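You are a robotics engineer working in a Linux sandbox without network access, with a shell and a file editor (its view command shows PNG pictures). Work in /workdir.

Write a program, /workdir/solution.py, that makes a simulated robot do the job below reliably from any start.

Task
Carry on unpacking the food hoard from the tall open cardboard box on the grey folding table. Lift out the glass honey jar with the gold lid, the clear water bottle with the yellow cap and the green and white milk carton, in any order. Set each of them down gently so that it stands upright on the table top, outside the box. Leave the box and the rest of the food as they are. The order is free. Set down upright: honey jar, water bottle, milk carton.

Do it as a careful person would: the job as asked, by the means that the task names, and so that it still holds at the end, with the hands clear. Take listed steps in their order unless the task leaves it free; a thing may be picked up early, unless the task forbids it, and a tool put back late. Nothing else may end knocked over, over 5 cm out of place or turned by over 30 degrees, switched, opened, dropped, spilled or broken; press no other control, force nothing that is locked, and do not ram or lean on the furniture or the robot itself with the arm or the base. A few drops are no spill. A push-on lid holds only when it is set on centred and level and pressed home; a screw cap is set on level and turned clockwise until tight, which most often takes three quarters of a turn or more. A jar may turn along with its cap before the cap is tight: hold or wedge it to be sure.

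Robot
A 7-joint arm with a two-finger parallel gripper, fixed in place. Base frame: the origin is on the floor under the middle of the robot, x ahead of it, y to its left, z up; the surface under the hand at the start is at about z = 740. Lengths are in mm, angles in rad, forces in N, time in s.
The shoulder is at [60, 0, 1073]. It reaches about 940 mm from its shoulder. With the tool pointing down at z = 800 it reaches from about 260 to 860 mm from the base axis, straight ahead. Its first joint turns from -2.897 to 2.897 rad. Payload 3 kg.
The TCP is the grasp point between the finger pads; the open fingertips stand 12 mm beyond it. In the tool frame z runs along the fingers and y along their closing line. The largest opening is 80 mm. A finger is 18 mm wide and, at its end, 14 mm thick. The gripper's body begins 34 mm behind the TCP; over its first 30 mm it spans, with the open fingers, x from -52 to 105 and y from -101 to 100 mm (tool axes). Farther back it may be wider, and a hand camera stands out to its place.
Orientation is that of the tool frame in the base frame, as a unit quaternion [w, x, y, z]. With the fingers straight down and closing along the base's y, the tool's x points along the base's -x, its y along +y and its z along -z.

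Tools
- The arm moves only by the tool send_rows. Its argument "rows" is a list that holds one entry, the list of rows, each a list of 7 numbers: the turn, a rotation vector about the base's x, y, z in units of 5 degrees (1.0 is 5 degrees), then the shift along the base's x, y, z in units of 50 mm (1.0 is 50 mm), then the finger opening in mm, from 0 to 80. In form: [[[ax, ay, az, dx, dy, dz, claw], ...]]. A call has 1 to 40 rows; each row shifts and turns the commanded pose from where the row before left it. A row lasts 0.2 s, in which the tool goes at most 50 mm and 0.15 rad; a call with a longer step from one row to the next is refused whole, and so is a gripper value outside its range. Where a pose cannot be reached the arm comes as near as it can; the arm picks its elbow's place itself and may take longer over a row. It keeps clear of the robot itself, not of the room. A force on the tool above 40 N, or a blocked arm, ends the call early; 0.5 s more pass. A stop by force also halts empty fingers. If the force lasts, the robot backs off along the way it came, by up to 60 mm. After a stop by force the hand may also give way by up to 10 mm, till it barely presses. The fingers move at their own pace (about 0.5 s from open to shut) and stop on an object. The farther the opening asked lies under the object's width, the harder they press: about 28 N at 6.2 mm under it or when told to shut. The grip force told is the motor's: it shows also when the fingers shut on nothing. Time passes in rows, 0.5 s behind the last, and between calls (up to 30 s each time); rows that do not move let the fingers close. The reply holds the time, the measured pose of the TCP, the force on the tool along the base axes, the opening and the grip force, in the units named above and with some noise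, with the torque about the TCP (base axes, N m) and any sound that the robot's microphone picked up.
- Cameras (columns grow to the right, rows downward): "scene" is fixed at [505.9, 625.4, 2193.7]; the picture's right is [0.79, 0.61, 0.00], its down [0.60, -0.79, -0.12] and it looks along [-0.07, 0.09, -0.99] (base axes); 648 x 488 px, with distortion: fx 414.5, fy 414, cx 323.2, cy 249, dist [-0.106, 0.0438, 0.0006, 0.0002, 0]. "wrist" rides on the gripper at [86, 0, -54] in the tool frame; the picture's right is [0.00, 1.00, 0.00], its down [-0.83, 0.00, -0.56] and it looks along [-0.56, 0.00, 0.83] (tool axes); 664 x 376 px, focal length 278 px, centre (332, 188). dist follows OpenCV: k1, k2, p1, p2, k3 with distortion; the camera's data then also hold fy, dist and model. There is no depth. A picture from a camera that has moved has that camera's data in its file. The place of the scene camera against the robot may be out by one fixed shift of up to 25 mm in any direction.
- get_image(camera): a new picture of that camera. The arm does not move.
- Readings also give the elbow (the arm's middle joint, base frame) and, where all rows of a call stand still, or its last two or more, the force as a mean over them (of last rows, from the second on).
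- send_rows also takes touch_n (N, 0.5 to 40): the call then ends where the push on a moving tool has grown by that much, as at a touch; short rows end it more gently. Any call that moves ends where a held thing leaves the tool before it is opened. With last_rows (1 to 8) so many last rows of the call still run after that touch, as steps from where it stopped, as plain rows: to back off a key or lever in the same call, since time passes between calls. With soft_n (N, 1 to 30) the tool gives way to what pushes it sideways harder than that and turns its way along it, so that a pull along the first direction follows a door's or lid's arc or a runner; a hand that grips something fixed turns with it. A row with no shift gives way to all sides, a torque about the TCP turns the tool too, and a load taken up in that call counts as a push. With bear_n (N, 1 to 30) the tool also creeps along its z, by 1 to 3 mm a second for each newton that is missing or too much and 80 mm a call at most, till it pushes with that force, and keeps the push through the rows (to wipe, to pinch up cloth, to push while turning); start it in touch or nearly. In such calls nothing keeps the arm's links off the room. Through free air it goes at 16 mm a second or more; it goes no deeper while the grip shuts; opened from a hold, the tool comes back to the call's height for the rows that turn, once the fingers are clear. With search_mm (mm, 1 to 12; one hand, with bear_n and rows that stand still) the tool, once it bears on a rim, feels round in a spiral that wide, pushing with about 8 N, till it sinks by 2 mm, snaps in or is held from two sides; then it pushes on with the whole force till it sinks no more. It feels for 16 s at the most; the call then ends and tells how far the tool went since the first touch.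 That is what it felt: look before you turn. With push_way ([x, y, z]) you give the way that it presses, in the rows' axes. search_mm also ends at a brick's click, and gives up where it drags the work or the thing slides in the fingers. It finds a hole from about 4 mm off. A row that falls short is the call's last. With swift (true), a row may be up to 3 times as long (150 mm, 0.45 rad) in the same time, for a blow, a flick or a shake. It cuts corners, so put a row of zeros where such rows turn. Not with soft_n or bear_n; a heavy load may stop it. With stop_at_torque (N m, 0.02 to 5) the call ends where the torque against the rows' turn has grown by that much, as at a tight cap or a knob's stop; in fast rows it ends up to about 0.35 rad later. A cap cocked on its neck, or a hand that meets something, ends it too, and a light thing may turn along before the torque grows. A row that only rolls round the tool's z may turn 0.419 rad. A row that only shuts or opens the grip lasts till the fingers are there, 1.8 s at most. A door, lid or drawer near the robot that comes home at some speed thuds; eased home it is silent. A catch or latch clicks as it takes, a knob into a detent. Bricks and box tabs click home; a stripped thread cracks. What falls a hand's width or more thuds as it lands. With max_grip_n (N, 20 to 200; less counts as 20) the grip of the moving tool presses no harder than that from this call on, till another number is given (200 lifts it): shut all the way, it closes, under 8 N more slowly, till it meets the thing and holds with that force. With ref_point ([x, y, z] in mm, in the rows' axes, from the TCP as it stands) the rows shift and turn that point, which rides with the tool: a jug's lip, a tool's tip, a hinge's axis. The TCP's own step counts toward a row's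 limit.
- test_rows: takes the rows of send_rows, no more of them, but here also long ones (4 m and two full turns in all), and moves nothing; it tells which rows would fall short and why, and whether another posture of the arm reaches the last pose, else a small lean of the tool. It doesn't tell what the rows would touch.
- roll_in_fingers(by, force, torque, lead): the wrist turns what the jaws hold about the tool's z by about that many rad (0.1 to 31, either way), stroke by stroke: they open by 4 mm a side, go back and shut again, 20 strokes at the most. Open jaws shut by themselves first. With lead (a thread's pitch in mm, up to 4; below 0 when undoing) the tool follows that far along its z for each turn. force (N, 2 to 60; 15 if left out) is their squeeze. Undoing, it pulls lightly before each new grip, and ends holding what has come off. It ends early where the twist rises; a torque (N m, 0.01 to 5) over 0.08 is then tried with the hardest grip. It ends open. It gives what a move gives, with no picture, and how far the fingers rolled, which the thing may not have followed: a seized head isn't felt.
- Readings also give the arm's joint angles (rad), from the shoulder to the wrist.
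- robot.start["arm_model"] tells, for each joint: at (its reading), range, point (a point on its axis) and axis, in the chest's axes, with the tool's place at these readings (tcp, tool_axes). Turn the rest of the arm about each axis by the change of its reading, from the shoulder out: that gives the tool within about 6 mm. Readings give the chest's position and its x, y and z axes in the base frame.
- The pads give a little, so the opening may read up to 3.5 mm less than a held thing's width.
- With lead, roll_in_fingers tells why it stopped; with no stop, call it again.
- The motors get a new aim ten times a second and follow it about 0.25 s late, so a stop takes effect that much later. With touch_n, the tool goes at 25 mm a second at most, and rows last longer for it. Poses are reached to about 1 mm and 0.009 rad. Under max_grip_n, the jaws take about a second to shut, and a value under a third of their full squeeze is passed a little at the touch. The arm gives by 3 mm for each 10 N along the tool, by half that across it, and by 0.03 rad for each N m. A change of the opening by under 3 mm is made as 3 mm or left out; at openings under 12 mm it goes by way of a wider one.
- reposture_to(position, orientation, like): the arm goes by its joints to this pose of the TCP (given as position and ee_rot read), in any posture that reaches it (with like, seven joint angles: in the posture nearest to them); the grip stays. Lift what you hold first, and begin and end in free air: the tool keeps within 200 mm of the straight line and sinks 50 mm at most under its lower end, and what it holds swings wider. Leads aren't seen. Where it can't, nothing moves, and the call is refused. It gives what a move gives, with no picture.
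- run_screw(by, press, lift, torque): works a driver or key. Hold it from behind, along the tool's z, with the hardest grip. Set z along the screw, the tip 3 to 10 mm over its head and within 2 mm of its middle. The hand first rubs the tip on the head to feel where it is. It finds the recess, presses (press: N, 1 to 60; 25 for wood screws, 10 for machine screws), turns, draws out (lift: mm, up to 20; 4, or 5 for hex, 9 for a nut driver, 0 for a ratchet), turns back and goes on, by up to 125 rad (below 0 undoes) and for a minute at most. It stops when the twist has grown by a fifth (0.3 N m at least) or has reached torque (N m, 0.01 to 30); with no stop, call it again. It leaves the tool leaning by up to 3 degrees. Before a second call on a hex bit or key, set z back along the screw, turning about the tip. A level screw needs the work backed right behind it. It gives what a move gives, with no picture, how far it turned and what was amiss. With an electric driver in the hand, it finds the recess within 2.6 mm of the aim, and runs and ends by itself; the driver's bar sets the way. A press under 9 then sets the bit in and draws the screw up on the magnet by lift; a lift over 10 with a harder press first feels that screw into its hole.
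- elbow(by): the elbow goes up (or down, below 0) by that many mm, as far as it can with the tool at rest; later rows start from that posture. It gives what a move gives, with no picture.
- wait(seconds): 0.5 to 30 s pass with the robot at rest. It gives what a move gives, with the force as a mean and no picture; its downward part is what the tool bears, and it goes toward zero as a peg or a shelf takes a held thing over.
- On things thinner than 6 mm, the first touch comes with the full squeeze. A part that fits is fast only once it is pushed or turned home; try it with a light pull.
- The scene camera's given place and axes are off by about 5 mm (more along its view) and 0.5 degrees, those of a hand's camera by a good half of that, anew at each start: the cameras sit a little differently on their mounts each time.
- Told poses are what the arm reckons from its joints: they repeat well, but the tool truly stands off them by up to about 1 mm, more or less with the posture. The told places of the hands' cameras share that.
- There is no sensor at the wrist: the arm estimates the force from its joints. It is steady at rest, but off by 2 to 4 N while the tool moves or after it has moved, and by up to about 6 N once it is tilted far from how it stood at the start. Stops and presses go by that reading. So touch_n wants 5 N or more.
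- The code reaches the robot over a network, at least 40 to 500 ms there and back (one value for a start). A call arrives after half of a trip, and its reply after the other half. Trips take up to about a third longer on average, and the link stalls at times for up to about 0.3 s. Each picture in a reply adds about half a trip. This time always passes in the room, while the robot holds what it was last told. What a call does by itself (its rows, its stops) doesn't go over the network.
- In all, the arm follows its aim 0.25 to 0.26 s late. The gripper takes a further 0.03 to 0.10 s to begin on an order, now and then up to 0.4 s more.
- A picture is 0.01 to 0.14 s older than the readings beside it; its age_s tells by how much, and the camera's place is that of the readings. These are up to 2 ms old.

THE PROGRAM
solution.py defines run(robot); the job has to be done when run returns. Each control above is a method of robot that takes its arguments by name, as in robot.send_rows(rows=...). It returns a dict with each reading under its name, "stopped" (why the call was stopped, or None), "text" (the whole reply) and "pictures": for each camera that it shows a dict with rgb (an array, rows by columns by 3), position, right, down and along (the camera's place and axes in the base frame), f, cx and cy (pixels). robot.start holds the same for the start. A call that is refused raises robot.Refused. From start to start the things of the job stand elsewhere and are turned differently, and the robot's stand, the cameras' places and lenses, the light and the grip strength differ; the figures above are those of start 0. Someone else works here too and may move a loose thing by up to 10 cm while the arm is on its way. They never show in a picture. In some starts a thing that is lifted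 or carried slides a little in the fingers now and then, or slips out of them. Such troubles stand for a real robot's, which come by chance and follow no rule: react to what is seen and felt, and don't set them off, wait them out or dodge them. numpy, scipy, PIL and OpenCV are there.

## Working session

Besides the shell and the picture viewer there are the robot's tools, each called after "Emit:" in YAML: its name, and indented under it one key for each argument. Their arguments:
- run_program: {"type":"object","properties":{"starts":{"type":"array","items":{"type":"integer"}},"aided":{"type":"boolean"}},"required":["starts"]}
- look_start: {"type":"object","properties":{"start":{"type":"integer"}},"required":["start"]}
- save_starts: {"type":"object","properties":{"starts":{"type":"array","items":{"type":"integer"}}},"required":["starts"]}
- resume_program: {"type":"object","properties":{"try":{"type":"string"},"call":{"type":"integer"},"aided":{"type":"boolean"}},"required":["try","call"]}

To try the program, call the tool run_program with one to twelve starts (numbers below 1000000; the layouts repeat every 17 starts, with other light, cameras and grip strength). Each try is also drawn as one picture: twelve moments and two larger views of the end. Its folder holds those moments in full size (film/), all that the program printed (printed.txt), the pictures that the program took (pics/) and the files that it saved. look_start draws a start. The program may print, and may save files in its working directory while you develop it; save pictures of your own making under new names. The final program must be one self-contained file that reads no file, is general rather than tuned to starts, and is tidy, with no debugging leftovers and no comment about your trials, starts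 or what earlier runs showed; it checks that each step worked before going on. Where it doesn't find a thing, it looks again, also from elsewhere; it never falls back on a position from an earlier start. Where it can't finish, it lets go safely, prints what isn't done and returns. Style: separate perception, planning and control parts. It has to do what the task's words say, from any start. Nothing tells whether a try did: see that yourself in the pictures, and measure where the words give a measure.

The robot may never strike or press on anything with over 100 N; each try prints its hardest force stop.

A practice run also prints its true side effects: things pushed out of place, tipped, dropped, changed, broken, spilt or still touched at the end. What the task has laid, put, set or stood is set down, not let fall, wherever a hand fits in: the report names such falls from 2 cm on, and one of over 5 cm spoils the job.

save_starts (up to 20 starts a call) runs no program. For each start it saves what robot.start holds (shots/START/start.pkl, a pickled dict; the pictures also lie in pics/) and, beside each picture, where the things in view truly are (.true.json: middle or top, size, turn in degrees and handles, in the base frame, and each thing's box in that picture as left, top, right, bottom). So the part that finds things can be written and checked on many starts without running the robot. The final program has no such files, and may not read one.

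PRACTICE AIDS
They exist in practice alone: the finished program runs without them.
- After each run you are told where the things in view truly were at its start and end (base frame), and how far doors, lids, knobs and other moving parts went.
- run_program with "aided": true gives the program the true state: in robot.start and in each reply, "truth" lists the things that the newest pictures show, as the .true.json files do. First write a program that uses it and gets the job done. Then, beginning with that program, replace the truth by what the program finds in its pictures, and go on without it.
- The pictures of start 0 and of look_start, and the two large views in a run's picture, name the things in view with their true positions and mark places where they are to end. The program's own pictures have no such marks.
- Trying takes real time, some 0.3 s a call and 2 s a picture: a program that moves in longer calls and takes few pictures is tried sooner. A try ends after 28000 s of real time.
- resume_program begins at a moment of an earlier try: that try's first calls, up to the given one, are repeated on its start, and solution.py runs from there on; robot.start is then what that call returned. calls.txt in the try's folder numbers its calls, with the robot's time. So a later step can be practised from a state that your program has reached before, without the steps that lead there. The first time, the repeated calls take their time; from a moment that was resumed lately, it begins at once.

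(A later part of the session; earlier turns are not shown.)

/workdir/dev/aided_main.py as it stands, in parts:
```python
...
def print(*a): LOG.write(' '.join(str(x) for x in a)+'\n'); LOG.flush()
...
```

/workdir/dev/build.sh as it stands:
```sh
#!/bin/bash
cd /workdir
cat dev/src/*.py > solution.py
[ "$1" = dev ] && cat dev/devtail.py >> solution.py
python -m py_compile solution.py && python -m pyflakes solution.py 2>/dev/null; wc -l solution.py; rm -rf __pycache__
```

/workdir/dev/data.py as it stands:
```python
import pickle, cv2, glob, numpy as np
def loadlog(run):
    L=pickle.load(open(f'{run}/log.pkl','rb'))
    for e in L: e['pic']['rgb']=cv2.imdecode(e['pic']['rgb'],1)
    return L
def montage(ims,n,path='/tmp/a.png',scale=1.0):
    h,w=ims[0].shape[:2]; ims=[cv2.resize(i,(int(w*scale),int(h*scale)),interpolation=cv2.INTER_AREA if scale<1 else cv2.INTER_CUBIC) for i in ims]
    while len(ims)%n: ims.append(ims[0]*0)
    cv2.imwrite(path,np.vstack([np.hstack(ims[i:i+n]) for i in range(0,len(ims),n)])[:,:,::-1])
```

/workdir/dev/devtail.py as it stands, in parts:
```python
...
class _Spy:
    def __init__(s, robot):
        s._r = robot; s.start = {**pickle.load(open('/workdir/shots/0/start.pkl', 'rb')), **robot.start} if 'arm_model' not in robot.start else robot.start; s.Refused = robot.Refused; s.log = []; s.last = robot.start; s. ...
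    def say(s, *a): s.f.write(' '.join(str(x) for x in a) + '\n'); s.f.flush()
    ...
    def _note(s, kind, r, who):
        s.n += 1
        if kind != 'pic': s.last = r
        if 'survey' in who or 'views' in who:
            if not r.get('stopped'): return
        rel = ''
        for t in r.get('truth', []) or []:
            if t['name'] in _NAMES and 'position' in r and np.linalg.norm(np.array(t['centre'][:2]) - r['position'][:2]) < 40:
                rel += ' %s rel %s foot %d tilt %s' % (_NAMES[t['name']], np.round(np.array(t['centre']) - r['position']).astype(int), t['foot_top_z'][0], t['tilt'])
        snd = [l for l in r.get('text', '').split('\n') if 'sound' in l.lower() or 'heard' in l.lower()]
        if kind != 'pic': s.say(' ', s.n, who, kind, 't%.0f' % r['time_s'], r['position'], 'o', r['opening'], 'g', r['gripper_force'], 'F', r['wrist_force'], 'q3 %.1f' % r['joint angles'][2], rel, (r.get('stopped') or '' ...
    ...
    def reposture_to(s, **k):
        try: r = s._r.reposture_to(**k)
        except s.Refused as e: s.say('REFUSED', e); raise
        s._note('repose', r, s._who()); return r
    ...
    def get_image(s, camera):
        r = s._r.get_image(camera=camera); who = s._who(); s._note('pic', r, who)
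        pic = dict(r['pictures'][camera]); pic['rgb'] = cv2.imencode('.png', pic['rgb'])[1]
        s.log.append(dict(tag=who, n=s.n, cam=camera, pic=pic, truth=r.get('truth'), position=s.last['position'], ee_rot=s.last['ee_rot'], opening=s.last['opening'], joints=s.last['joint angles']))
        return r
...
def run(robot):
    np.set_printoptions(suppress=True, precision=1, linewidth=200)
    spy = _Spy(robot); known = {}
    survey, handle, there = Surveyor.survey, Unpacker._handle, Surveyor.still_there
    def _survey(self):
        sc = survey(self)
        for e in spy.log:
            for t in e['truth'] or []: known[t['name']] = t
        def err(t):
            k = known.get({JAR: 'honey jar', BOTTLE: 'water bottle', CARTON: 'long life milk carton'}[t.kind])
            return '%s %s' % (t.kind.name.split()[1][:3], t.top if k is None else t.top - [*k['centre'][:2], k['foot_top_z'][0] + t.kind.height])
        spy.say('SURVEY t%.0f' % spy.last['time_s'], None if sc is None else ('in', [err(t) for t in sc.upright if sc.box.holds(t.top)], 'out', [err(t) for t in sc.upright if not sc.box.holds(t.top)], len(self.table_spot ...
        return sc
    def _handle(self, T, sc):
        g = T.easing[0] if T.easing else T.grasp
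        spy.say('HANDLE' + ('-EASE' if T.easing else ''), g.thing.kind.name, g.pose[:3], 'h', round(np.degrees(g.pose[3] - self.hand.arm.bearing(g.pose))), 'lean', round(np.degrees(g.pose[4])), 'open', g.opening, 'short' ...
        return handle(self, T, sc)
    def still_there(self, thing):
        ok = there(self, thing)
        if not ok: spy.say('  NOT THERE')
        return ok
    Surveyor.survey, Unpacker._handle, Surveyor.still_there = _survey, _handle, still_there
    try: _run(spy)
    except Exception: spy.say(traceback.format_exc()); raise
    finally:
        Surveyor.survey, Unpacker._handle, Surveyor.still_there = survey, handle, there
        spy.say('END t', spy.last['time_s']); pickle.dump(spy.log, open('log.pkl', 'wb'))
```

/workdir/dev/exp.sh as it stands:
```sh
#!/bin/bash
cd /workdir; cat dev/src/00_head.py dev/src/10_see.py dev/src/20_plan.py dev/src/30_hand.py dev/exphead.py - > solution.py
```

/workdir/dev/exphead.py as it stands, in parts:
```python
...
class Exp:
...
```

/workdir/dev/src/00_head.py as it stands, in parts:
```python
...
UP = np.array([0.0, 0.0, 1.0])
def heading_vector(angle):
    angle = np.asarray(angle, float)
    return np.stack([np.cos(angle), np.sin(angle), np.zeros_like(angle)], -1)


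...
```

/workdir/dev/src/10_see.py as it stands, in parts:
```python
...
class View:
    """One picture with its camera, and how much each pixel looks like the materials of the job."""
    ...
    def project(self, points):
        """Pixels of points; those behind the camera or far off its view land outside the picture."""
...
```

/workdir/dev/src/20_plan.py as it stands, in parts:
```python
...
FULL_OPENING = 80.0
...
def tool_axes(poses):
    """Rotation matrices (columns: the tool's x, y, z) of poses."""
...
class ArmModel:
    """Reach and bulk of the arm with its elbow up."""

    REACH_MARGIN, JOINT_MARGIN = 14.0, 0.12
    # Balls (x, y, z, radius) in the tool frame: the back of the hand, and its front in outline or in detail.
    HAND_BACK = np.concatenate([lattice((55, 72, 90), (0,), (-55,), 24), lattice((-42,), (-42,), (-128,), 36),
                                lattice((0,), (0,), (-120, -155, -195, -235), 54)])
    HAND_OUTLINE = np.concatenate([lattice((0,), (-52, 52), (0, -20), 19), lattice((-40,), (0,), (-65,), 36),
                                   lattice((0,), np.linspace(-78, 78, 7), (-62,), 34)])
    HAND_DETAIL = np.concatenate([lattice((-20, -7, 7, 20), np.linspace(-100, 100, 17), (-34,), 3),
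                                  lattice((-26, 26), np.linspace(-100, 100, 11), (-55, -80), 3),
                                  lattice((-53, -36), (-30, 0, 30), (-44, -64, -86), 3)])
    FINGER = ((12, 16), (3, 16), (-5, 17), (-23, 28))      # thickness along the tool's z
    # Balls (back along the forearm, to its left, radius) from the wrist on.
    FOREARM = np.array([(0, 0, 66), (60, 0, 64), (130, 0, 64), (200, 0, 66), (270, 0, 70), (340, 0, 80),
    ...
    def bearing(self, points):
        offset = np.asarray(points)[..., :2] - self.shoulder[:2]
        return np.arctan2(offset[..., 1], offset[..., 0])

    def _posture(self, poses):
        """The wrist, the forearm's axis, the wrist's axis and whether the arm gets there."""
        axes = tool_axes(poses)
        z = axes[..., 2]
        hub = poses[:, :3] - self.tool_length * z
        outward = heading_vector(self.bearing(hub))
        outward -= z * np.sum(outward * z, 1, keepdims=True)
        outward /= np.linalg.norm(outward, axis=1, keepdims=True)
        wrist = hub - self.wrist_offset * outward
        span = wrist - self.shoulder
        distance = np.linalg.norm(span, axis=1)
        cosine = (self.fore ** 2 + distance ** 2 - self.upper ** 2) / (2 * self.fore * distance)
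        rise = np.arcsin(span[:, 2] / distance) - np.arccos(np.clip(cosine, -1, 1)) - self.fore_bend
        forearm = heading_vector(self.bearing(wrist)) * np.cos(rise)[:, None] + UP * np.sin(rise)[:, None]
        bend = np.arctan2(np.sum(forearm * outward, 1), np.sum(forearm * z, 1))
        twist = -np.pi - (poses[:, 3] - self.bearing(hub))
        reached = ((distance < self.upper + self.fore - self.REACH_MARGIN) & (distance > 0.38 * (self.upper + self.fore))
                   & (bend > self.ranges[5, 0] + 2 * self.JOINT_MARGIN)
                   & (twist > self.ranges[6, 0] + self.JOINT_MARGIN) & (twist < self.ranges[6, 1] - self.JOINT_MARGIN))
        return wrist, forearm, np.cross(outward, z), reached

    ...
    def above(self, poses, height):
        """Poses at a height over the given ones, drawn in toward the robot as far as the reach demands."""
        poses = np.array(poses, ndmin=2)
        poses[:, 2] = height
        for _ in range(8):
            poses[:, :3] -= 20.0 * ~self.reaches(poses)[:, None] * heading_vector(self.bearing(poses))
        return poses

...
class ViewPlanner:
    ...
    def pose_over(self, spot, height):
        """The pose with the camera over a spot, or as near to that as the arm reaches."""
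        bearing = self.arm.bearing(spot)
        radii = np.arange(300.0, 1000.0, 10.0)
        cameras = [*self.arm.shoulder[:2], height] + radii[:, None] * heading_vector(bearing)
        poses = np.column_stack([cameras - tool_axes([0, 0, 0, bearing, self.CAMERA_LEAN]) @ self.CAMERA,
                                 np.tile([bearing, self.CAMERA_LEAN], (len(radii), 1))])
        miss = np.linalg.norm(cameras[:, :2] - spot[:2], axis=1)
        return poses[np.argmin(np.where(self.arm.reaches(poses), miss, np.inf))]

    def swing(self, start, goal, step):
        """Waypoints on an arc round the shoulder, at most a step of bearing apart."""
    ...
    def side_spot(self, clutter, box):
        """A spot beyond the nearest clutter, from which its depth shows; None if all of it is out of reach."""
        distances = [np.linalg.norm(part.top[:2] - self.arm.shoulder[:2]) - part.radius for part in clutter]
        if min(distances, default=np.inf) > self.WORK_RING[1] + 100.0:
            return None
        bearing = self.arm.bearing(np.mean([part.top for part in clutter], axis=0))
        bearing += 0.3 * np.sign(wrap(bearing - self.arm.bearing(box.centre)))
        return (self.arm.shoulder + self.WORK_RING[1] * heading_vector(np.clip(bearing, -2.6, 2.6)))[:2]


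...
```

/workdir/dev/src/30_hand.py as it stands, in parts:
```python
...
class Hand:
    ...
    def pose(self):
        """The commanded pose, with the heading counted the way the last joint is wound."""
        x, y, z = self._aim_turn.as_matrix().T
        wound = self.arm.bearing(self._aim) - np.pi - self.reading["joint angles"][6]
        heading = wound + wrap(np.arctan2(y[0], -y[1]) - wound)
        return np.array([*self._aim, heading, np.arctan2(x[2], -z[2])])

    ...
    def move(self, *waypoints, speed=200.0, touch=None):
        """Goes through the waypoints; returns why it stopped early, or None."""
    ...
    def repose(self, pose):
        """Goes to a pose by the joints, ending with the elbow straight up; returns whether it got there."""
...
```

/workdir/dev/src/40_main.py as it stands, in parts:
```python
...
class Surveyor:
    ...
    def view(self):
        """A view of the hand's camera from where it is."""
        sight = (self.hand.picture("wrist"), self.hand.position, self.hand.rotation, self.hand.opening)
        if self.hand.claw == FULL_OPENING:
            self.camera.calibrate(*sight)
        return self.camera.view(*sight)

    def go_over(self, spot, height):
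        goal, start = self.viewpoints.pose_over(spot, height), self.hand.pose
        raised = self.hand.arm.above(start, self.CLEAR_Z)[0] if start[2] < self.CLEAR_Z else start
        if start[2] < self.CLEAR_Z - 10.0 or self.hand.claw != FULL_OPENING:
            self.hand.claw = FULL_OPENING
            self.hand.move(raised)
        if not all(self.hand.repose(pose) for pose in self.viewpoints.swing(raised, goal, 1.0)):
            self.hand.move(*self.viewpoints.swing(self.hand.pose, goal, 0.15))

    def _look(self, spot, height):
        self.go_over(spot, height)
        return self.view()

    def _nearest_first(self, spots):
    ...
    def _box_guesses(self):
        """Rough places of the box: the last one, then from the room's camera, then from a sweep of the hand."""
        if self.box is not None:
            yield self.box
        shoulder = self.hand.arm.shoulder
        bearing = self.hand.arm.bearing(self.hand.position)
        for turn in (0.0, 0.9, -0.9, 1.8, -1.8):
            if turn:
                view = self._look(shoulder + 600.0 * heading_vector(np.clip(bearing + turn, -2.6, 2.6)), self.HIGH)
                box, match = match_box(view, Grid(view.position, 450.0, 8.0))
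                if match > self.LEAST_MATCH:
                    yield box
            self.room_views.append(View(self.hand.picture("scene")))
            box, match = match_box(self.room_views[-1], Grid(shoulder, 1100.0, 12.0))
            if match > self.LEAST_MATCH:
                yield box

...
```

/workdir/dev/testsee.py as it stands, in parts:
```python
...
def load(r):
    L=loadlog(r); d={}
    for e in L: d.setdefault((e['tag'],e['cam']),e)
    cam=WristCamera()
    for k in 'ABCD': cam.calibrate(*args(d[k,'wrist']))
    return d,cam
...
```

View /tmp/a.png

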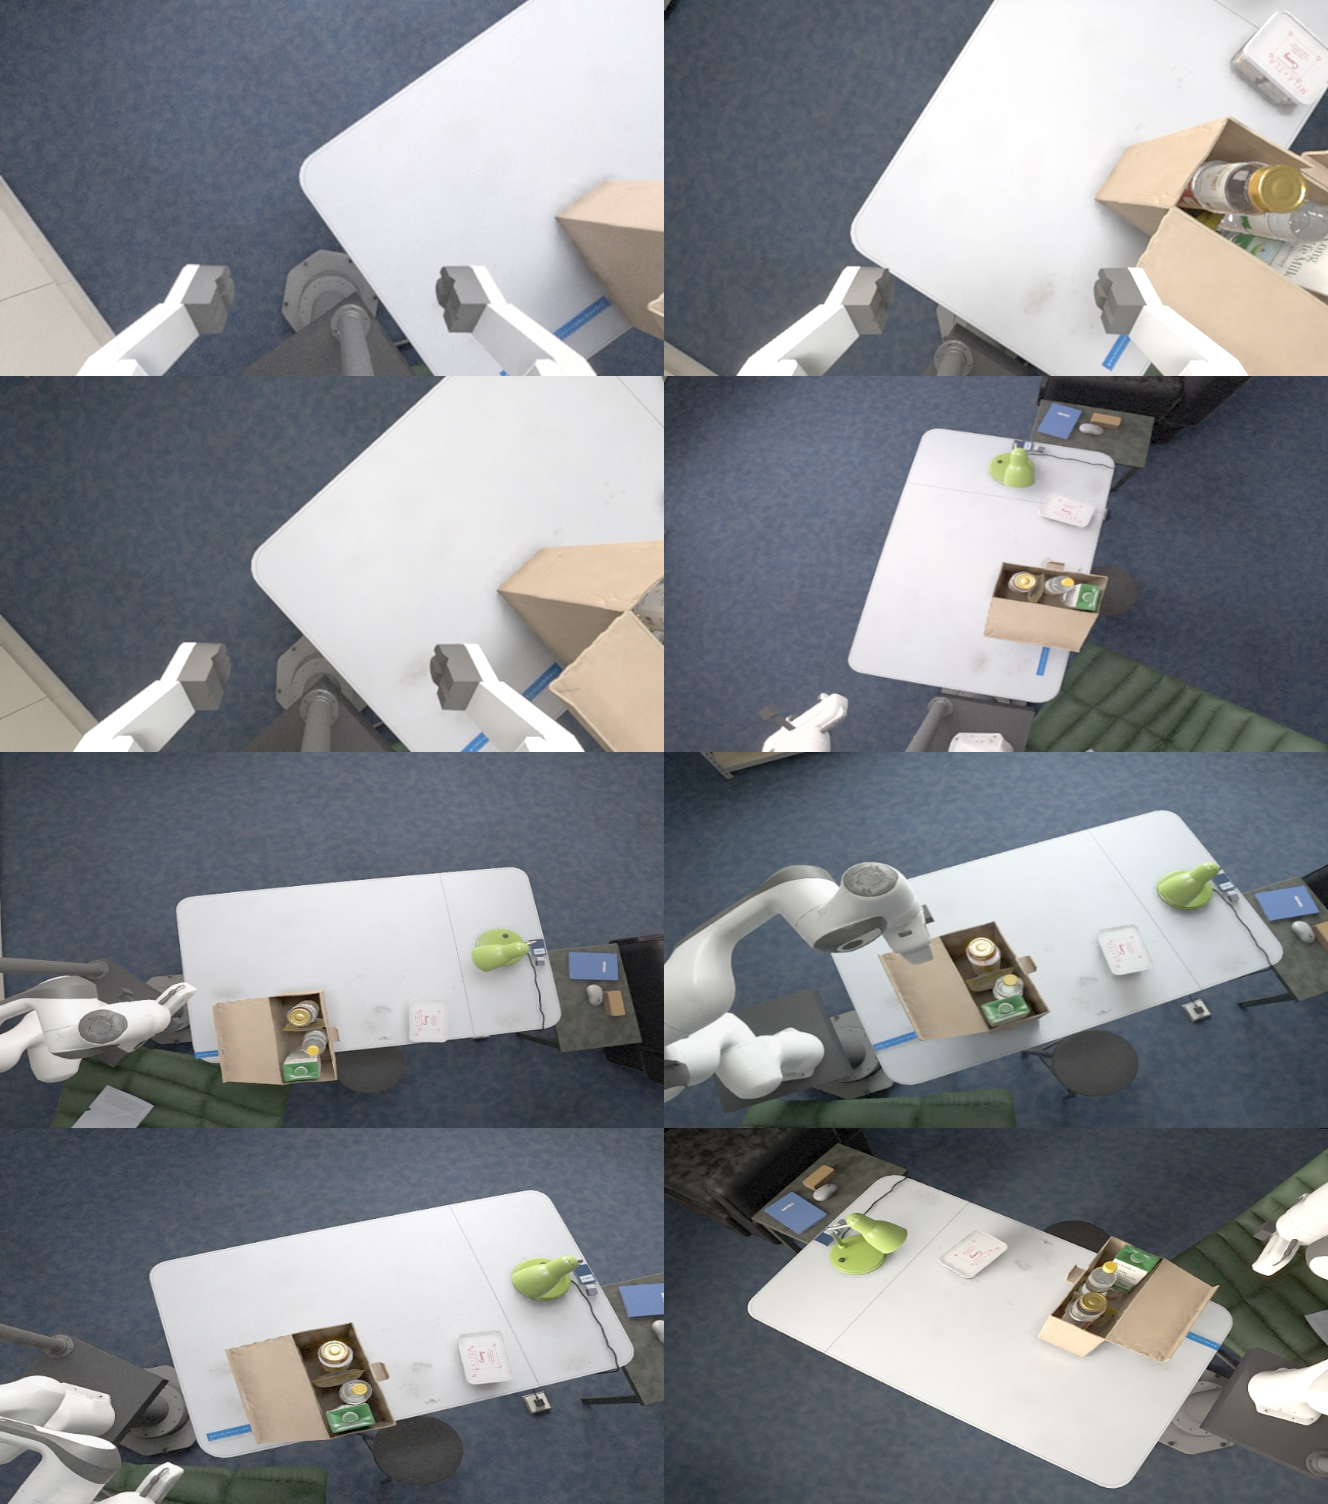

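```bash
cd /workdir; cat > /tmp/q.py <<'E'
import sys; sys.path.insert(0,'dev')
from replay import *
L=loadlog('runs/020_start49'); L2=loadlog('runs/020_start36')
def ray(pic,px):
    v=View(pic); x=cv2.undistortPoints(np.array([[px]],float),np.array([[v.focal[0],0,v.middle[0]],[0,v.focal[1],v.middle[1]],[0,0,1]]),v.distortion)[0,0]
    d=np.array([*x,1])@v.axes; return v.position,d/np.linalg.norm(d)
def tri(rs):
    A=sum(np.eye(3)-np.outer(d,d) for p,d in rs); b=sum((np.eye(3)-np.outer(d,d))@p for p,d in rs); return np.linalg.solve(A,b)
r=[ray(L[2]['pic'],(350,315)),ray(L[3]['pic'],(941-664,(705-376)*488/376)) if 0 else ray(L[3]['pic'],((941-664)*648/664,(705-376)*488/376))]
print(tri(r))
r=[ray(L2[6]['pic'],(953-664,352)),ray(L2[7]['pic'],(320,695-376))]; print(tri(r))
for n,px in ((0,(103,968-752)),(14,(65,1343-1128))):
    st=pickle.load(open(f'shots/{n}/start.pkl','rb')); p,d=ray(st['pictures']['scene'],(px[0]*648/664,px[1]*488/376)); print(n,p+d*(740-p[2])/d[2])
    v=View(st['pictures']['scene'])
for rr in r: p,d=rr; print(p+d*(740-p[2])/d[2])
ims=[]
for n in range(17):
    st=pickle.load(open(f'shots/{n}/start.pkl','rb')); v=View(st['pictures']['scene']); im=(255*(st['pictures']['scene']['rgb']/255.)**0.55).astype(np.uint8).copy()
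    for z in range(740,2000,200):
        cv2.circle(im,tuple(v.project([-130,180,z]).astype(int).tolist()),3,(255,0,0),-1)
    ims.append(im)
montage(ims[:16],4,scale=0.55)
E
python /tmp/q.py
```

```text
[-165.3  163.7  718.7]
[-180.1  189.   744.9]
0 [-161.8  180.5  740. ]
14 [-177.8  202.3  740. ]
[-173.4  181.4  740. ]
[-184.6  191.2  740. ]
```

View /tmp/a.png

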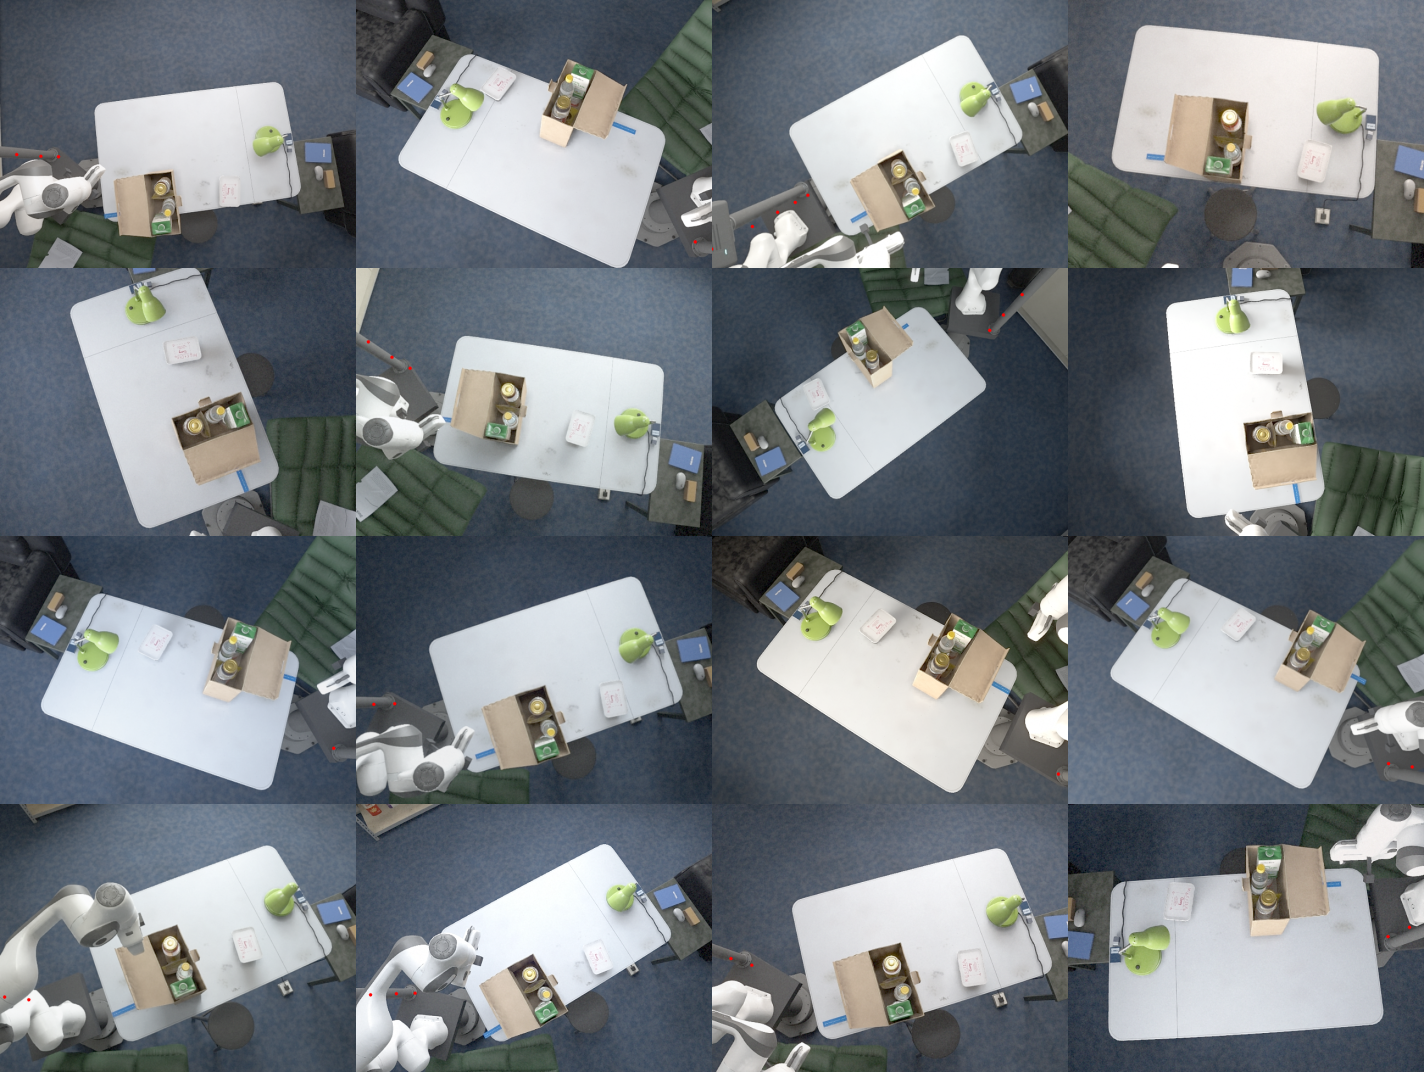

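```bash
cd /workdir; python - <<'E'
import re
p='dev/src/20_plan.py'; s=open(p).read()
s=s.replace('''    REACH_MARGIN, JOINT_MARGIN = 14.0, 0.12
''','''    REACH_MARGIN, JOINT_MARGIN = 14.0, 0.12
    # The post on the robot's stand: up to the first bearing the arm is well clear of it, up to the second it bends round it.
    CLEAR_OF_POST, BEARINGS = 1.4, (-2.6, 2.4)
''')
s=s.replace('''    def _posture(self, poses):''','''    def turned_to(self, pose, bearing):
        """The pose swung round the shoulder to another bearing."""
        turn = bearing - self.bearing(pose)
        offset = Rotation.from_rotvec(turn * UP).apply(pose[:3] - self.shoulder)
        return np.array([*(self.shoulder + offset), pose[3] + turn, pose[4]])

    def _posture(self, poses):''')
s=s.replace('''                   & (bend > self.ranges[5, 0] + 2 * self.JOINT_MARGIN)
''','''                   & (bend > self.ranges[5, 0] + 2 * self.JOINT_MARGIN) & (self.bearing(hub) < self.BEARINGS[1] + 0.01)
''')
s=s.replace('''        bearing = self.arm.bearing(spot)
        radii = np.arange(300.0, 1000.0, 10.0)''','''        bearing = np.clip(self.arm.bearing(spot), *self.arm.BEARINGS)
        radii = np.arange(300.0, 1000.0, 10.0)''')
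s=s.replace("heading_vector(np.clip(bearing, -2.6, 2.6)))[:2]","heading_vector(np.clip(bearing, *self.arm.BEARINGS)))[:2]")
open(p,'w').write(s)
p='dev/src/40_main.py'; s=open(p).read()
s=s.replace('''    def go_over(self, spot, height):
        goal, start = self.viewpoints.pose_over(spot, height), self.hand.pose
        raised = self.hand.arm.above(start, self.CLEAR_Z)[0] if start[2] < self.CLEAR_Z else start
        if start[2] < self.CLEAR_Z - 10.0 or self.hand.claw != FULL_OPENING:
            self.hand.claw = FULL_OPENING
            self.hand.move(raised)
        if not all(self.hand.repose(pose) for pose in self.viewpoints.swing(raised, goal, 1.0)):
            self.hand.move(*self.viewpoints.swing(self.hand.pose, goal, 0.15))

    def _look(self, spot, height):
        self.go_over(spot, height)
        return self.view()
''','''    def _swing_by_joints(self, goal):
        return all(self.hand.repose(pose) for pose in self.viewpoints.swing(self.hand.pose, goal, 1.0))

    def _swing_by_rows(self, goal):
        self.hand.move(*self.viewpoints.swing(self.hand.pose, goal, 0.15))

    def _go_to(self, goal):
        """Takes the open hand up and round to a pose; beside the post only rows get there, with little roll."""
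        hand, arm = self.hand, self.hand.arm
        if hand.pose[2] < self.CLEAR_Z - 10.0 or hand.claw != FULL_OPENING:
            hand.claw = FULL_OPENING
            hand.move(arm.above(hand.pose, self.CLEAR_Z)[0] if hand.pose[2] < self.CLEAR_Z else hand.pose)
        if self._swing_by_joints(goal):
            return
        start, end = [arm.turned_to(pose, min(arm.bearing(pose), arm.CLEAR_OF_POST)) for pose in (hand.pose, goal)]
        if abs(start[3] - end[3]) > 0.9:
            self._swing_by_rows(start)
            self._swing_by_joints(end)
        self._swing_by_rows(goal)

    def _look(self, spot, height):
        self._go_to(self.viewpoints.pose_over(spot, height))
        return self.view()
''')
s=s.replace("heading_vector(np.clip(bearing + turn, -2.6, 2.6))","heading_vector(np.clip(bearing + turn, *self.hand.arm.BEARINGS))")
open(p,'w').write(s)
p='dev/devtail.py'; s=open(p).read()
s=s.replace("""        if kind != 'pic': s.last = r
""","""        if kind != 'pic': s.last = r; s.joints.append((s.n, who, r['joint angles'], r['position'], r['elbow']))
""").replace("s.log = [];","s.log = []; s.joints = [];").replace("pickle.dump(spy.log, open('log.pkl', 'wb'))","pickle.dump(spy.log, open('log.pkl', 'wb')); pickle.dump(spy.joints, open('joints.pkl', 'wb'))")
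open(p,'w').write(s)
E
dev/build.sh dev; python -c "
print([15+17*k for k in range(5,17)]+[2+17*k for k in range(5,13)])"
```

```text
1419 solution.py
[100, 117, 134, 151, 168, 185, 202, 219, 236, 253, 270, 287, 87, 104, 121, 138, 155, 172, 189, 206]
```

Emit:
save_starts:
  starts: [83,100,117,134,151,168,185,202,219,236,253,270,87,104,121,138,155,172,189,206]

```text
shots/83: start.pkl, pics/000_scene.true.json, pics/000_wrist.true.json
shots/100: start.pkl, pics/000_scene.true.json, pics/000_wrist.true.json
shots/117: start.pkl, pics/000_scene.true.json, pics/000_wrist.true.json
shots/134: start.pkl, pics/000_scene.true.json, pics/000_wrist.true.json
shots/151: start.pkl, pics/000_scene.true.json, pics/000_wrist.true.json
shots/168: start.pkl, pics/000_scene.true.json, pics/000_wrist.true.json
shots/185: start.pkl, pics/000_scene.true.json, pics/000_wrist.true.json
shots/202: start.pkl, pics/000_scene.true.json, pics/000_wrist.true.json
shots/219: start.pkl, pics/000_scene.true.json, pics/000_wrist.true.json
shots/236: start.pkl, pics/000_scene.true.json, pics/000_wrist.true.json
shots/253: start.pkl, pics/000_scene.true.json, pics/000_wrist.true.json
shots/270: start.pkl, pics/000_scene.true.json, pics/000_wrist.true.json
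shots/87: start.pkl, pics/000_scene.true.json, pics/000_wrist.true.json
shots/104: start.pkl, pics/000_scene.true.json, pics/000_wrist.true.json
shots/121: start.pkl, pics/000_scene.true.json, pics/000_wrist.true.json
shots/138: start.pkl, pics/000_scene.true.json, pics/000_wrist.true.json
shots/155: start.pkl, pics/000_scene.true.json, pics/000_wrist.true.json
shots/172: start.pkl, pics/000_scene.true.json, pics/000_wrist.true.json
shots/189: start.pkl, pics/000_scene.true.json, pics/000_wrist.true.json
shots/206: start.pkl, pics/000_scene.true.json, pics/000_wrist.true.json
```

```bash
cd /workdir; python - <<'E'
import pickle, numpy as np, glob
np.set_printoptions(suppress=True, precision=2, linewidth=200)
for n in sorted(int(d.split('/')[1]) for d in glob.glob('shots/*')):
    st=pickle.load(open(f'shots/{n}/start.pkl','rb')); p=np.array(st['position']); b=np.arctan2(p[1],p[0]-60)
    if b>1.7: print(n,n%17,'b %.2f r %d z %d'%(b,np.hypot(p[1],p[0]-60),p[2]), np.array(st['joint angles']))
E
```

```text
19 2 b 1.85 r 552 z 1189 [ 0.31 -0.3   1.38  1.8   0.3   1.41  1.63]
49 15 b 2.22 r 443 z 1182 [ 1.24 -0.56  0.79  2.15  0.39  1.42  1.88]
55 4 b 1.75 r 401 z 1261 [ 1.22 -0.53  0.38  2.06  0.19  1.58  1.56]
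66 15 b 1.93 r 497 z 1197 [ 1.42 -0.23  0.45  1.97  0.1   1.38  1.84]
87 2 b 2.29 r 447 z 1272 [ 0.86 -0.77  0.91  1.86  0.59  1.77  1.75]
100 15 b 2.23 r 444 z 1239 [ 1.18 -0.56  0.78  2.    0.39  1.57  1.88]
121 2 b 2.07 r 436 z 1276 [ 0.74 -0.73  0.86  1.89  0.54  1.75  1.57]
168 15 b 1.78 r 384 z 1217 [ 1.19 -0.62  0.43  2.23  0.24  1.49  1.53]
189 2 b 1.86 r 411 z 1197 [ 1.45 -0.5   0.33  2.22  0.16  1.41  1.71]
236 15 b 1.84 r 514 z 1179 [ 0.86 -0.25  0.88  1.96  0.2   1.35  1.68]
253 15 b 2.36 r 526 z 1206 [ 0.66 -0.81  1.19  1.8   0.74  1.67  1.8 ]
270 15 b 2.25 r 495 z 1242 [ 0.7  -0.72  1.08  1.81  0.63  1.69  1.74]
```

Emit:
run_program:
  starts: [49,253,87,270]
  aided: true

```text
start 49: the program ran to its end; ended at 41 s after 61 calls; force stops 0; side effects: none; picture: runs/023_start49/film.png
truly, at the start (base frame, mm): honey jar middle [-12.0, 778.0, 1011.0], turned -90.0 degrees; folding table top [-155.0, 890.0, 740.0], turned -90.0 degrees; water bottle middle [105.0, 798.0, 960.0], turned -90.0 degrees; long life milk carton middle [173.0, 758.0, 955.0], turned -90.0 degrees; tuck flap middle [51.0, 558.0, 1047.0], turned to 3.0 degrees (shut 0.0, open 90.0); cardboard box lid middle [58.0, 631.0, 1029.0], turned to 180.1 degrees (shut 0.0, open 180.0)
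truly, at the end (base frame, mm): honey jar middle [-12.0, 778.0, 1011.0], turned -90.0 degrees; folding table top [-155.0, 890.0, 740.0], turned -90.0 degrees; water bottle middle [105.0, 798.0, 960.0], turned -90.0 degrees; long life milk carton middle [173.0, 758.0, 955.0], turned -90.0 degrees
truly, parts that move: tuck flap turns from 0 (shut) to 90 (open) degrees: 3 at the start, 3 to 3 on the way, 3 at the end; cardboard box lid turns from 0 (shut) to 180 (open) degrees: 180.1 at the start, 180.1 to 180.1 on the way, 180.1 at the end
Not done: not seen upright on the table: honey jar, water bottle, milk carton.

start 253: the program ran to its end; ended at 75 s after 143 calls; force stops 0; side effects: none; picture: runs/023_start253/film.png
truly, at the start (base frame, mm): honey jar middle [-12.0, 778.0, 1011.0], turned -90.0 degrees; folding table top [-155.0, 890.0, 740.0], turned -90.0 degrees; water bottle middle [105.0, 798.0, 960.0], turned -90.0 degrees; long life milk carton middle [174.0, 758.0, 955.0], turned -90.0 degrees; tuck flap middle [51.0, 558.0, 1047.0], turned to 3.0 degrees (shut 0.0, open 90.0)
truly, at the end (base frame, mm): honey jar middle [-12.0, 778.0, 1011.0], turned -90.0 degrees; folding table top [-155.0, 890.0, 740.0], turned -90.0 degrees; water bottle middle [105.0, 798.0, 960.0], turned -90.0 degrees; long life milk carton middle [174.0, 758.0, 955.0], turned -90.0 degrees; tuck flap middle [51.0, 558.0, 1047.0], turned to 3.0 degrees (shut 0.0, open 90.0); cardboard box lid middle [58.0, 631.0, 1029.0], turned to 180.1 degrees (shut 0.0, open 180.0); lid middle [-12.0, 778.0, 1056.0], turned -90.0 degrees; lid middle [105.0, 798.0, 1063.0], turned -90.0 degrees; lid middle [174.0, 758.0, 1054.0], turned -90.0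 degrees; can of kidney beans middle [-13.0, 784.0, 908.0], turned 20.0 degrees; locking tab middle [65.0, 859.0, 1001.0], turned to -0.0 degrees (shut 0.0, open 90.0); locking tongue middle [65.0, 871.0, 1017.0], turned to -6.0 degrees (shut 0.0, open 60.0)
truly, parts that move: tuck flap turns from 0 (shut) to 90 (open) degrees: 3 at the start, 3 to 3 on the way, 3 at the end; cardboard box lid turns from 0 (shut) to 180 (open) degrees: 180.1 at the start, 180.1 to 180.1 on the way, 180.1 at the end; locking tab turns from 0 (shut) to 90 (open) degrees: -0 at the start, -0 to -0 on the way, -0 at the end; locking tongue turns from 0 (shut) to 60 (open) degrees: -6 at the start, -6 to -6 on the way, -6 at the end
Not done: not seen upright on the table: honey jar, water bottle, milk carton.

start 87: the program ran to its end; ended at 67 s after 86 calls; force stops 0; side effects: none; picture: runs/023_start87/film.png
truly, at the start (base frame, mm): honey jar middle [-12.0, 737.0, 1011.0], turned -90.0 degrees; folding table top [-155.0, 890.0, 740.0], turned -90.0 degrees; water bottle middle [105.0, 757.0, 960.0], turned -90.0 degrees; long life milk carton middle [174.0, 717.0, 955.0], turned -90.0 degrees; tuck flap middle [51.0, 517.0, 1047.0], turned to 3.0 degrees (shut 0.0, open 90.0)
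truly, at the end (base frame, mm): honey jar middle [-12.0, 737.0, 1011.0], turned -90.0 degrees; folding table top [-155.0, 890.0, 740.0], turned -90.0 degrees; water bottle middle [105.0, 757.0, 960.0], turned -90.0 degrees; long life milk carton middle [174.0, 717.0, 955.0], turned -90.0 degrees; tuck flap middle [51.0, 517.0, 1047.0], turned to 3.0 degrees (shut 0.0, open 90.0); lid middle [-12.0, 737.0, 1056.0], turned -90.0 degrees; cardboard box lid middle [58.0, 590.0, 1029.0], turned to 180.1 degrees (shut 0.0, open 180.0)
truly, parts that move: tuck flap turns from 0 (shut) to 90 (open) degrees: 3 at the start, 3 to 3 on the way, 3 at the end; cardboard box lid turns from 0 (shut) to 180 (open) degrees: 180.1 at the start, 180.1 to 180.1 on the way, 180.1 at the end
Not done: not seen upright on the table: honey jar, water bottle, milk carton.

start 270: the program ran to its end; ended at 194 s after 335 calls; force stops 0; side effects: none; picture: runs/023_start270/film.png
truly, at the start (base frame, mm): honey jar middle [-12.0, 778.0, 1011.0], turned -90.0 degrees; folding table top [-155.0, 890.0, 740.0], turned -90.0 degrees; water bottle middle [105.0, 798.0, 960.0], turned -90.0 degrees; long life milk carton middle [174.0, 758.0, 955.0], turned -90.0 degrees; tuck flap middle [51.0, 558.0, 1047.0], turned to 3.0 degrees (shut 0.0, open 90.0); cardboard box lid middle [58.0, 631.0, 1029.0], turned to 180.1 degrees (shut 0.0, open 180.0)
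truly, at the end (base frame, mm): honey jar middle [-12.0, 778.0, 1011.0], turned -90.0 degrees; folding table top [-155.0, 890.0, 740.0], turned -90.0 degrees; water bottle middle [105.0, 798.0, 960.0], turned -90.0 degrees; long life milk carton middle [174.0, 758.0, 955.0], turned -90.0 degrees; tuck flap middle [51.0, 558.0, 1047.0], turned to 3.0 degrees (shut 0.0, open 90.0); cardboard box lid middle [58.0, 631.0, 1029.0], turned to 180.1 degrees (shut 0.0, open 180.0); lid middle [-12.0, 778.0, 1056.0], turned -90.0 degrees; lid middle [105.0, 798.0, 1063.0], turned -90.0 degrees; lid middle [174.0, 758.0, 1054.0], turned -90.0 degrees
truly, parts that move: tuck flap turns from 0 (shut) to 90 (open) degrees: 3 at the start, 3 to 3 on the way, 3 at the end; cardboard box lid turns from 0 (shut) to 180 (open) degrees: 180.1 at the start, 180.1 to 180.1 on the way, 180.1 at the end
Not done: not seen upright on the table: honey jar, water bottle, milk carton.
```

```bash
cd /workdir; cat > dev/joints.py <<'E'
import sys,pickle,numpy as np
np.set_printoptions(suppress=True, precision=2, linewidth=200)
n=int(sys.argv[1])
for r in sys.argv[2:]:
    print(r)
    for k,who,q,p,e in pickle.load(open(r+'/joints.pkl','rb'))[:n]: print(' ',k,who[-30:],'b %.2f r %d z %d'%(np.arctan2(p[1],p[0]-60),np.hypot(p[1],p[0]-60),p[2]),np.array(q),np.round(e).astype(int))
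E
python dev/joints.py 7 runs/023_*; head -12 runs/023_start49/calls.txt
```

```text
runs/023_start253
  2 survey_box/go_to/swing_by_rows b 1.85 r 524 z 1206 [-0.15 -1.31  0.98  1.75  1.17  2.08  1.55] [-220  112 1198]
  3 survey_box/go_to/swing_by_rows b 1.85 r 525 z 1206 [-0.15 -1.31  0.98  1.75  1.16  2.08  1.54] [-220  112 1199]
  5 /box_views/go_to/swing_by_rows b 1.85 r 525 z 1206 [-0.15 -1.31  0.98  1.75  1.16  2.08  1.54] [-220  112 1199]
  6 /box_views/go_to/swing_by_rows b 1.85 r 522 z 1205 [-0.14 -1.31  0.98  1.77  1.18  2.08  1.32] [-221  110 1199]
  8 /box_views/go_to/swing_by_rows b 1.85 r 522 z 1205 [-0.14 -1.31  0.98  1.77  1.18  2.08  1.32] [-220  110 1199]
  9 /box_views/go_to/swing_by_rows b 1.85 r 522 z 1205 [-0.14 -1.31  0.98  1.77  1.18  2.08  1.32] [-220  110 1199]
  11 ox_guesses/go_to/swing_by_rows b 1.85 r 522 z 1205 [-0.14 -1.31  0.98  1.77  1.18  2.08  1.32] [-220  110 1199]
runs/023_start270
  2 survey_box/go_to/swing_by_rows b 1.86 r 494 z 1241 [-0.17 -1.35  0.86  1.74  1.15  2.2   1.39] [-221  112 1196]
  3 survey_box/go_to/swing_by_rows b 1.86 r 494 z 1241 [-0.17 -1.35  0.86  1.74  1.15  2.2   1.39] [-221  112 1196]
  5 /box_views/go_to/swing_by_rows b 1.86 r 494 z 1241 [-0.17 -1.35  0.86  1.74  1.15  2.2   1.39] [-221  112 1196]
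  6 /box_views/go_to/swing_by_rows b 1.86 r 492 z 1239 [-0.19 -1.36  0.85  1.76  1.19  2.22  1.13] [-221  116 1192]
  8 /box_views/go_to/swing_by_rows b 1.86 r 492 z 1239 [-0.19 -1.36  0.85  1.76  1.19  2.22  1.13] [-221  116 1192]
  9 /box_views/go_to/swing_by_rows b 1.86 r 492 z 1239 [-0.19 -1.36  0.85  1.76  1.19  2.22  1.13] [-221  116 1192]
  11 ox_guesses/go_to/swing_by_rows b 1.86 r 492 z 1239 [-0.19 -1.36  0.85  1.76  1.19  2.22  1.13] [-221  116 1192]
runs/023_start49
  2 survey_box/go_to/swing_by_rows b 1.81 r 444 z 1181 [-0.12 -1.54  0.84  2.04  1.16  2.19  1.25] [-244   99 1139]
  3 survey_box/go_to/swing_by_rows b 1.78 r 465 z 1192 [-0.23 -1.51  0.83  1.96  1.23  2.25  0.76] [-230  130 1148]
  5 ox_guesses/go_to/swing_by_rows b 1.78 r 465 z 1192 [-0.23 -1.51  0.83  1.96  1.23  2.25  0.76] [-230  130 1147]
  6 ox_guesses/go_to/swing_by_rows b 2.30 r 541 z 1269 [ 0.67 -1.16  1.    1.93  0.91  1.4  -3.02] [-196 -115 1240]
  7 ox_guesses/go_to/swing_by_rows b 2.34 r 546 z 1275 [ 0.76 -1.1   1.    1.97  0.96  1.31 -3.27] [-177 -129 1257]
  10 survey_box/go_to/swing_by_rows b 2.34 r 547 z 1275 [ 0.76 -1.1   1.    1.97  0.96  1.31 -3.27] [-177 -128 1257]
  12 /box_views/go_to/swing_by_rows b 2.34 r 547 z 1275 [ 0.76 -1.1   1.    1.97  0.96  1.31 -3.27] [-177 -129 1257]
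runs/023_start87
  2 survey_box/go_to/swing_by_rows b 1.86 r 447 z 1272 [-0.25 -1.44  0.69  1.77  1.15  2.38  1.3 ] [-222  127 1179]
  3 survey_box/go_to/swing_by_rows b 1.86 r 446 z 1272 [-0.25 -1.43  0.69  1.77  1.15  2.38  1.29] [-222  126 1179]
  5 /box_views/go_to/swing_by_rows b 1.86 r 446 z 1272 [-0.25 -1.44  0.69  1.77  1.15  2.38  1.29] [-222  126 1179]
  6 /box_views/go_to/swing_by_rows b 1.86 r 446 z 1272 [-0.25 -1.44  0.69  1.77  1.15  2.38  1.29] [-222  126 1179]
  8 /box_views/go_to/swing_by_rows b 1.86 r 446 z 1272 [-0.25 -1.44  0.69  1.77  1.15  2.38  1.29] [-222  126 1179]
  9 /box_views/go_to/swing_by_rows b 1.86 r 446 z 1272 [-0.25 -1.44  0.69  1.77  1.15  2.38  1.29] [-222  126 1179]
  11 _guesses/go_to/swing_by_joints b 2.40 r 558 z 1286 [ 2.39 -0.33  0.01  2.08  0.01  0.79 -3.15] [  76  -16 1399]
1 0.1 s get_image
2 4.7 s send_rows
3 6.5 s send_rows
4 6.6 s get_image
5 8.0 s send_rows
6 16.6 s send_rows
7 17.8 s send_rows
8 17.9 s get_image
9 18.6 s get_image
10 20.2 s send_rows
11 20.3 s get_image
12 21.9 s send_rows
```

```bash
cd /workdir; cat > /tmp/q.py <<'E'
import sys; sys.path.insert(0,'dev')
from replay import *
ims=[]; 
cand=[]
for d in glob.glob('shots/*'):
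    st=pickle.load(open(f'{d}/start.pkl','rb')); v=View(st['pictures']['scene']); p=v.project([-150,180,1550])
    m=min(p[0],648-p[0],p[1],488-p[1])
    cand.append((m,d))
cand.sort(reverse=True); print(cand[:8])
for m,d in cand[:4]:
    st=pickle.load(open(f'{d}/start.pkl','rb')); v=View(st['pictures']['scene']); im=(255*(st['pictures']['scene']['rgb']/255.)**0.55).astype(np.uint8).copy()
    print(d,v.position,st['elbow'],st['position'])
    for z in range(740,1800,200):
        cv2.circle(im,tuple(v.project([-175,185,z]).astype(int).tolist()),2,(255,0,0),-1)
    ims.append(im)
montage(ims,2,scale=1.0)
E
python /tmp/q.py
```

```text
[(np.float64(12.605855639989102), 'shots/87'), (np.float64(4.122807034025527), 'shots/219'), (np.float64(-10.479848817503125), 'shots/104'), (np.float64(-10.894531050185606), 'shots/185'), (np.float64(-12.261371703474481), 'shots/2'), (np.float64(-14.073056520049988), 'shots/155'), (np.float64(-38.00641100428038), 'shots/70'), (np.float64(-50.93559728078611), 'shots/189')]
shots/87 [ 220.2  737.2 2118.4] [-108.0, -96.9, 1335.0] [-233.1, 337.9, 1272.3]
shots/219 [-499.8  989.4 2127.4] [0.0, -22.9, 1393.0] [46.5, 448.1, 1263.1]
shots/104 [-190.8  682.2 2218.4] [78.4, 19.2, 1398.9] [418.0, 358.7, 1182.4]
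shots/185 [-439.9  545.6 2112.8] [42.2, -23.0, 1398.0] [297.2, 384.2, 1209.2]
```

View /tmp/a.png

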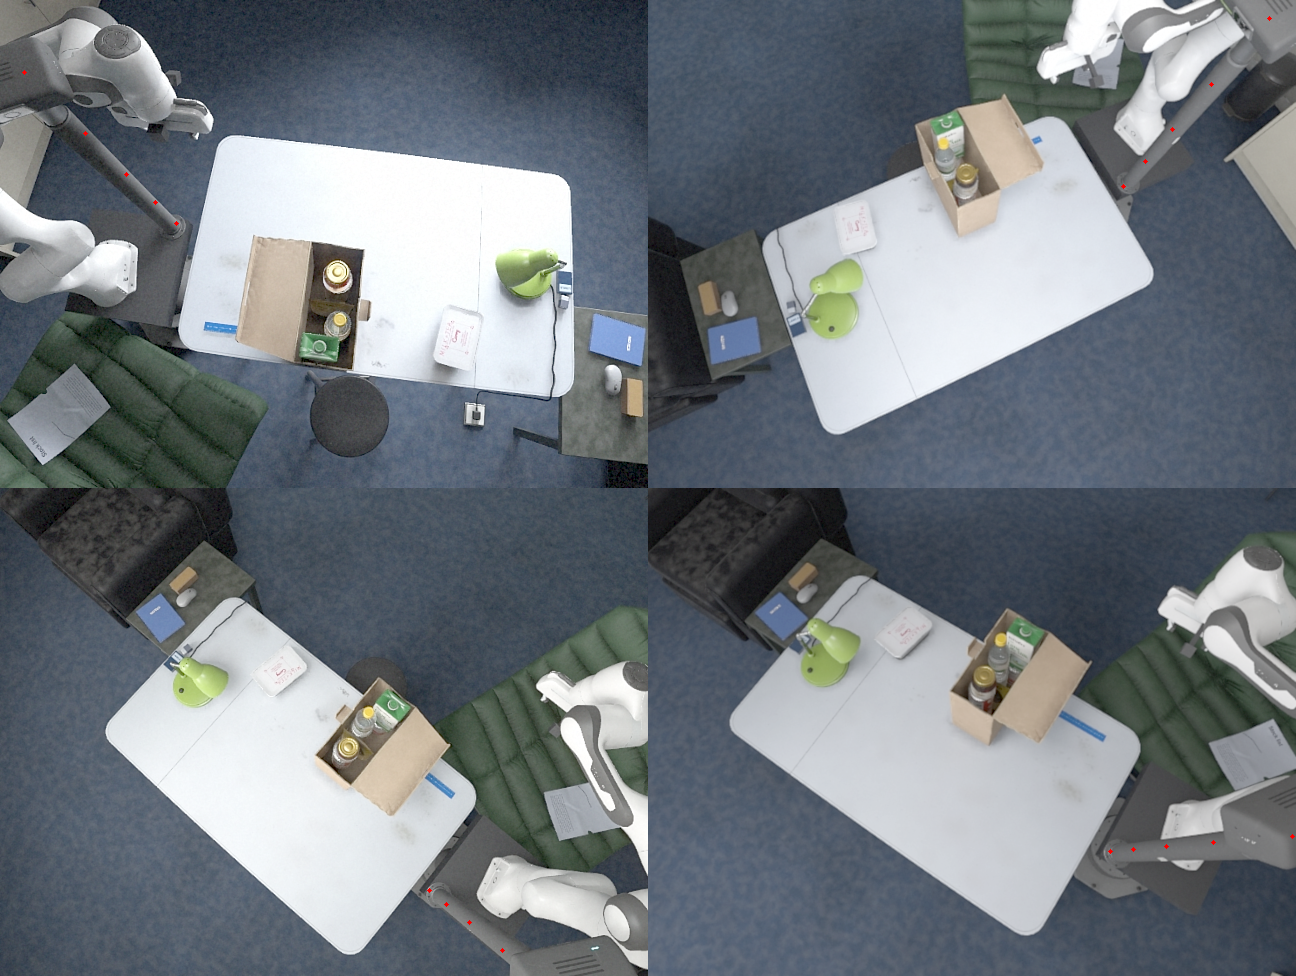

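```bash
cd /workdir; dev/exp.sh <<'E'
def run(robot):
    e=Exp(robot); h=e.h; out=[]
    for p in ([350,480,1500],[480,150,1500],[330,-250,1500]):
        p=np.array(p,float); t=np.array([-150,180,1450])-p; hd=np.arctan2(t[1],t[0])
        for lean in (1.5,1.2,0.9):
            # camera side away from the target: the camera looks 34 degrees farther round than the fingers
            pose=np.array([*p,hd+np.pi,-lean+0.3]); turn=Rotation.from_matrix(tool_axes(pose))
            try: r=robot.reposture_to(position=p.tolist(),orientation=np.roll(turn.as_quat(),1).tolist())
            except robot.Refused as x: print(p,lean,x); continue
            print(p,lean,r['joint angles']); out.append(robot.get_image(camera='wrist')['pictures']['wrist']); break
    pickle.dump(out,open('o.pkl','wb'))
E
```

```text
(no output)
```

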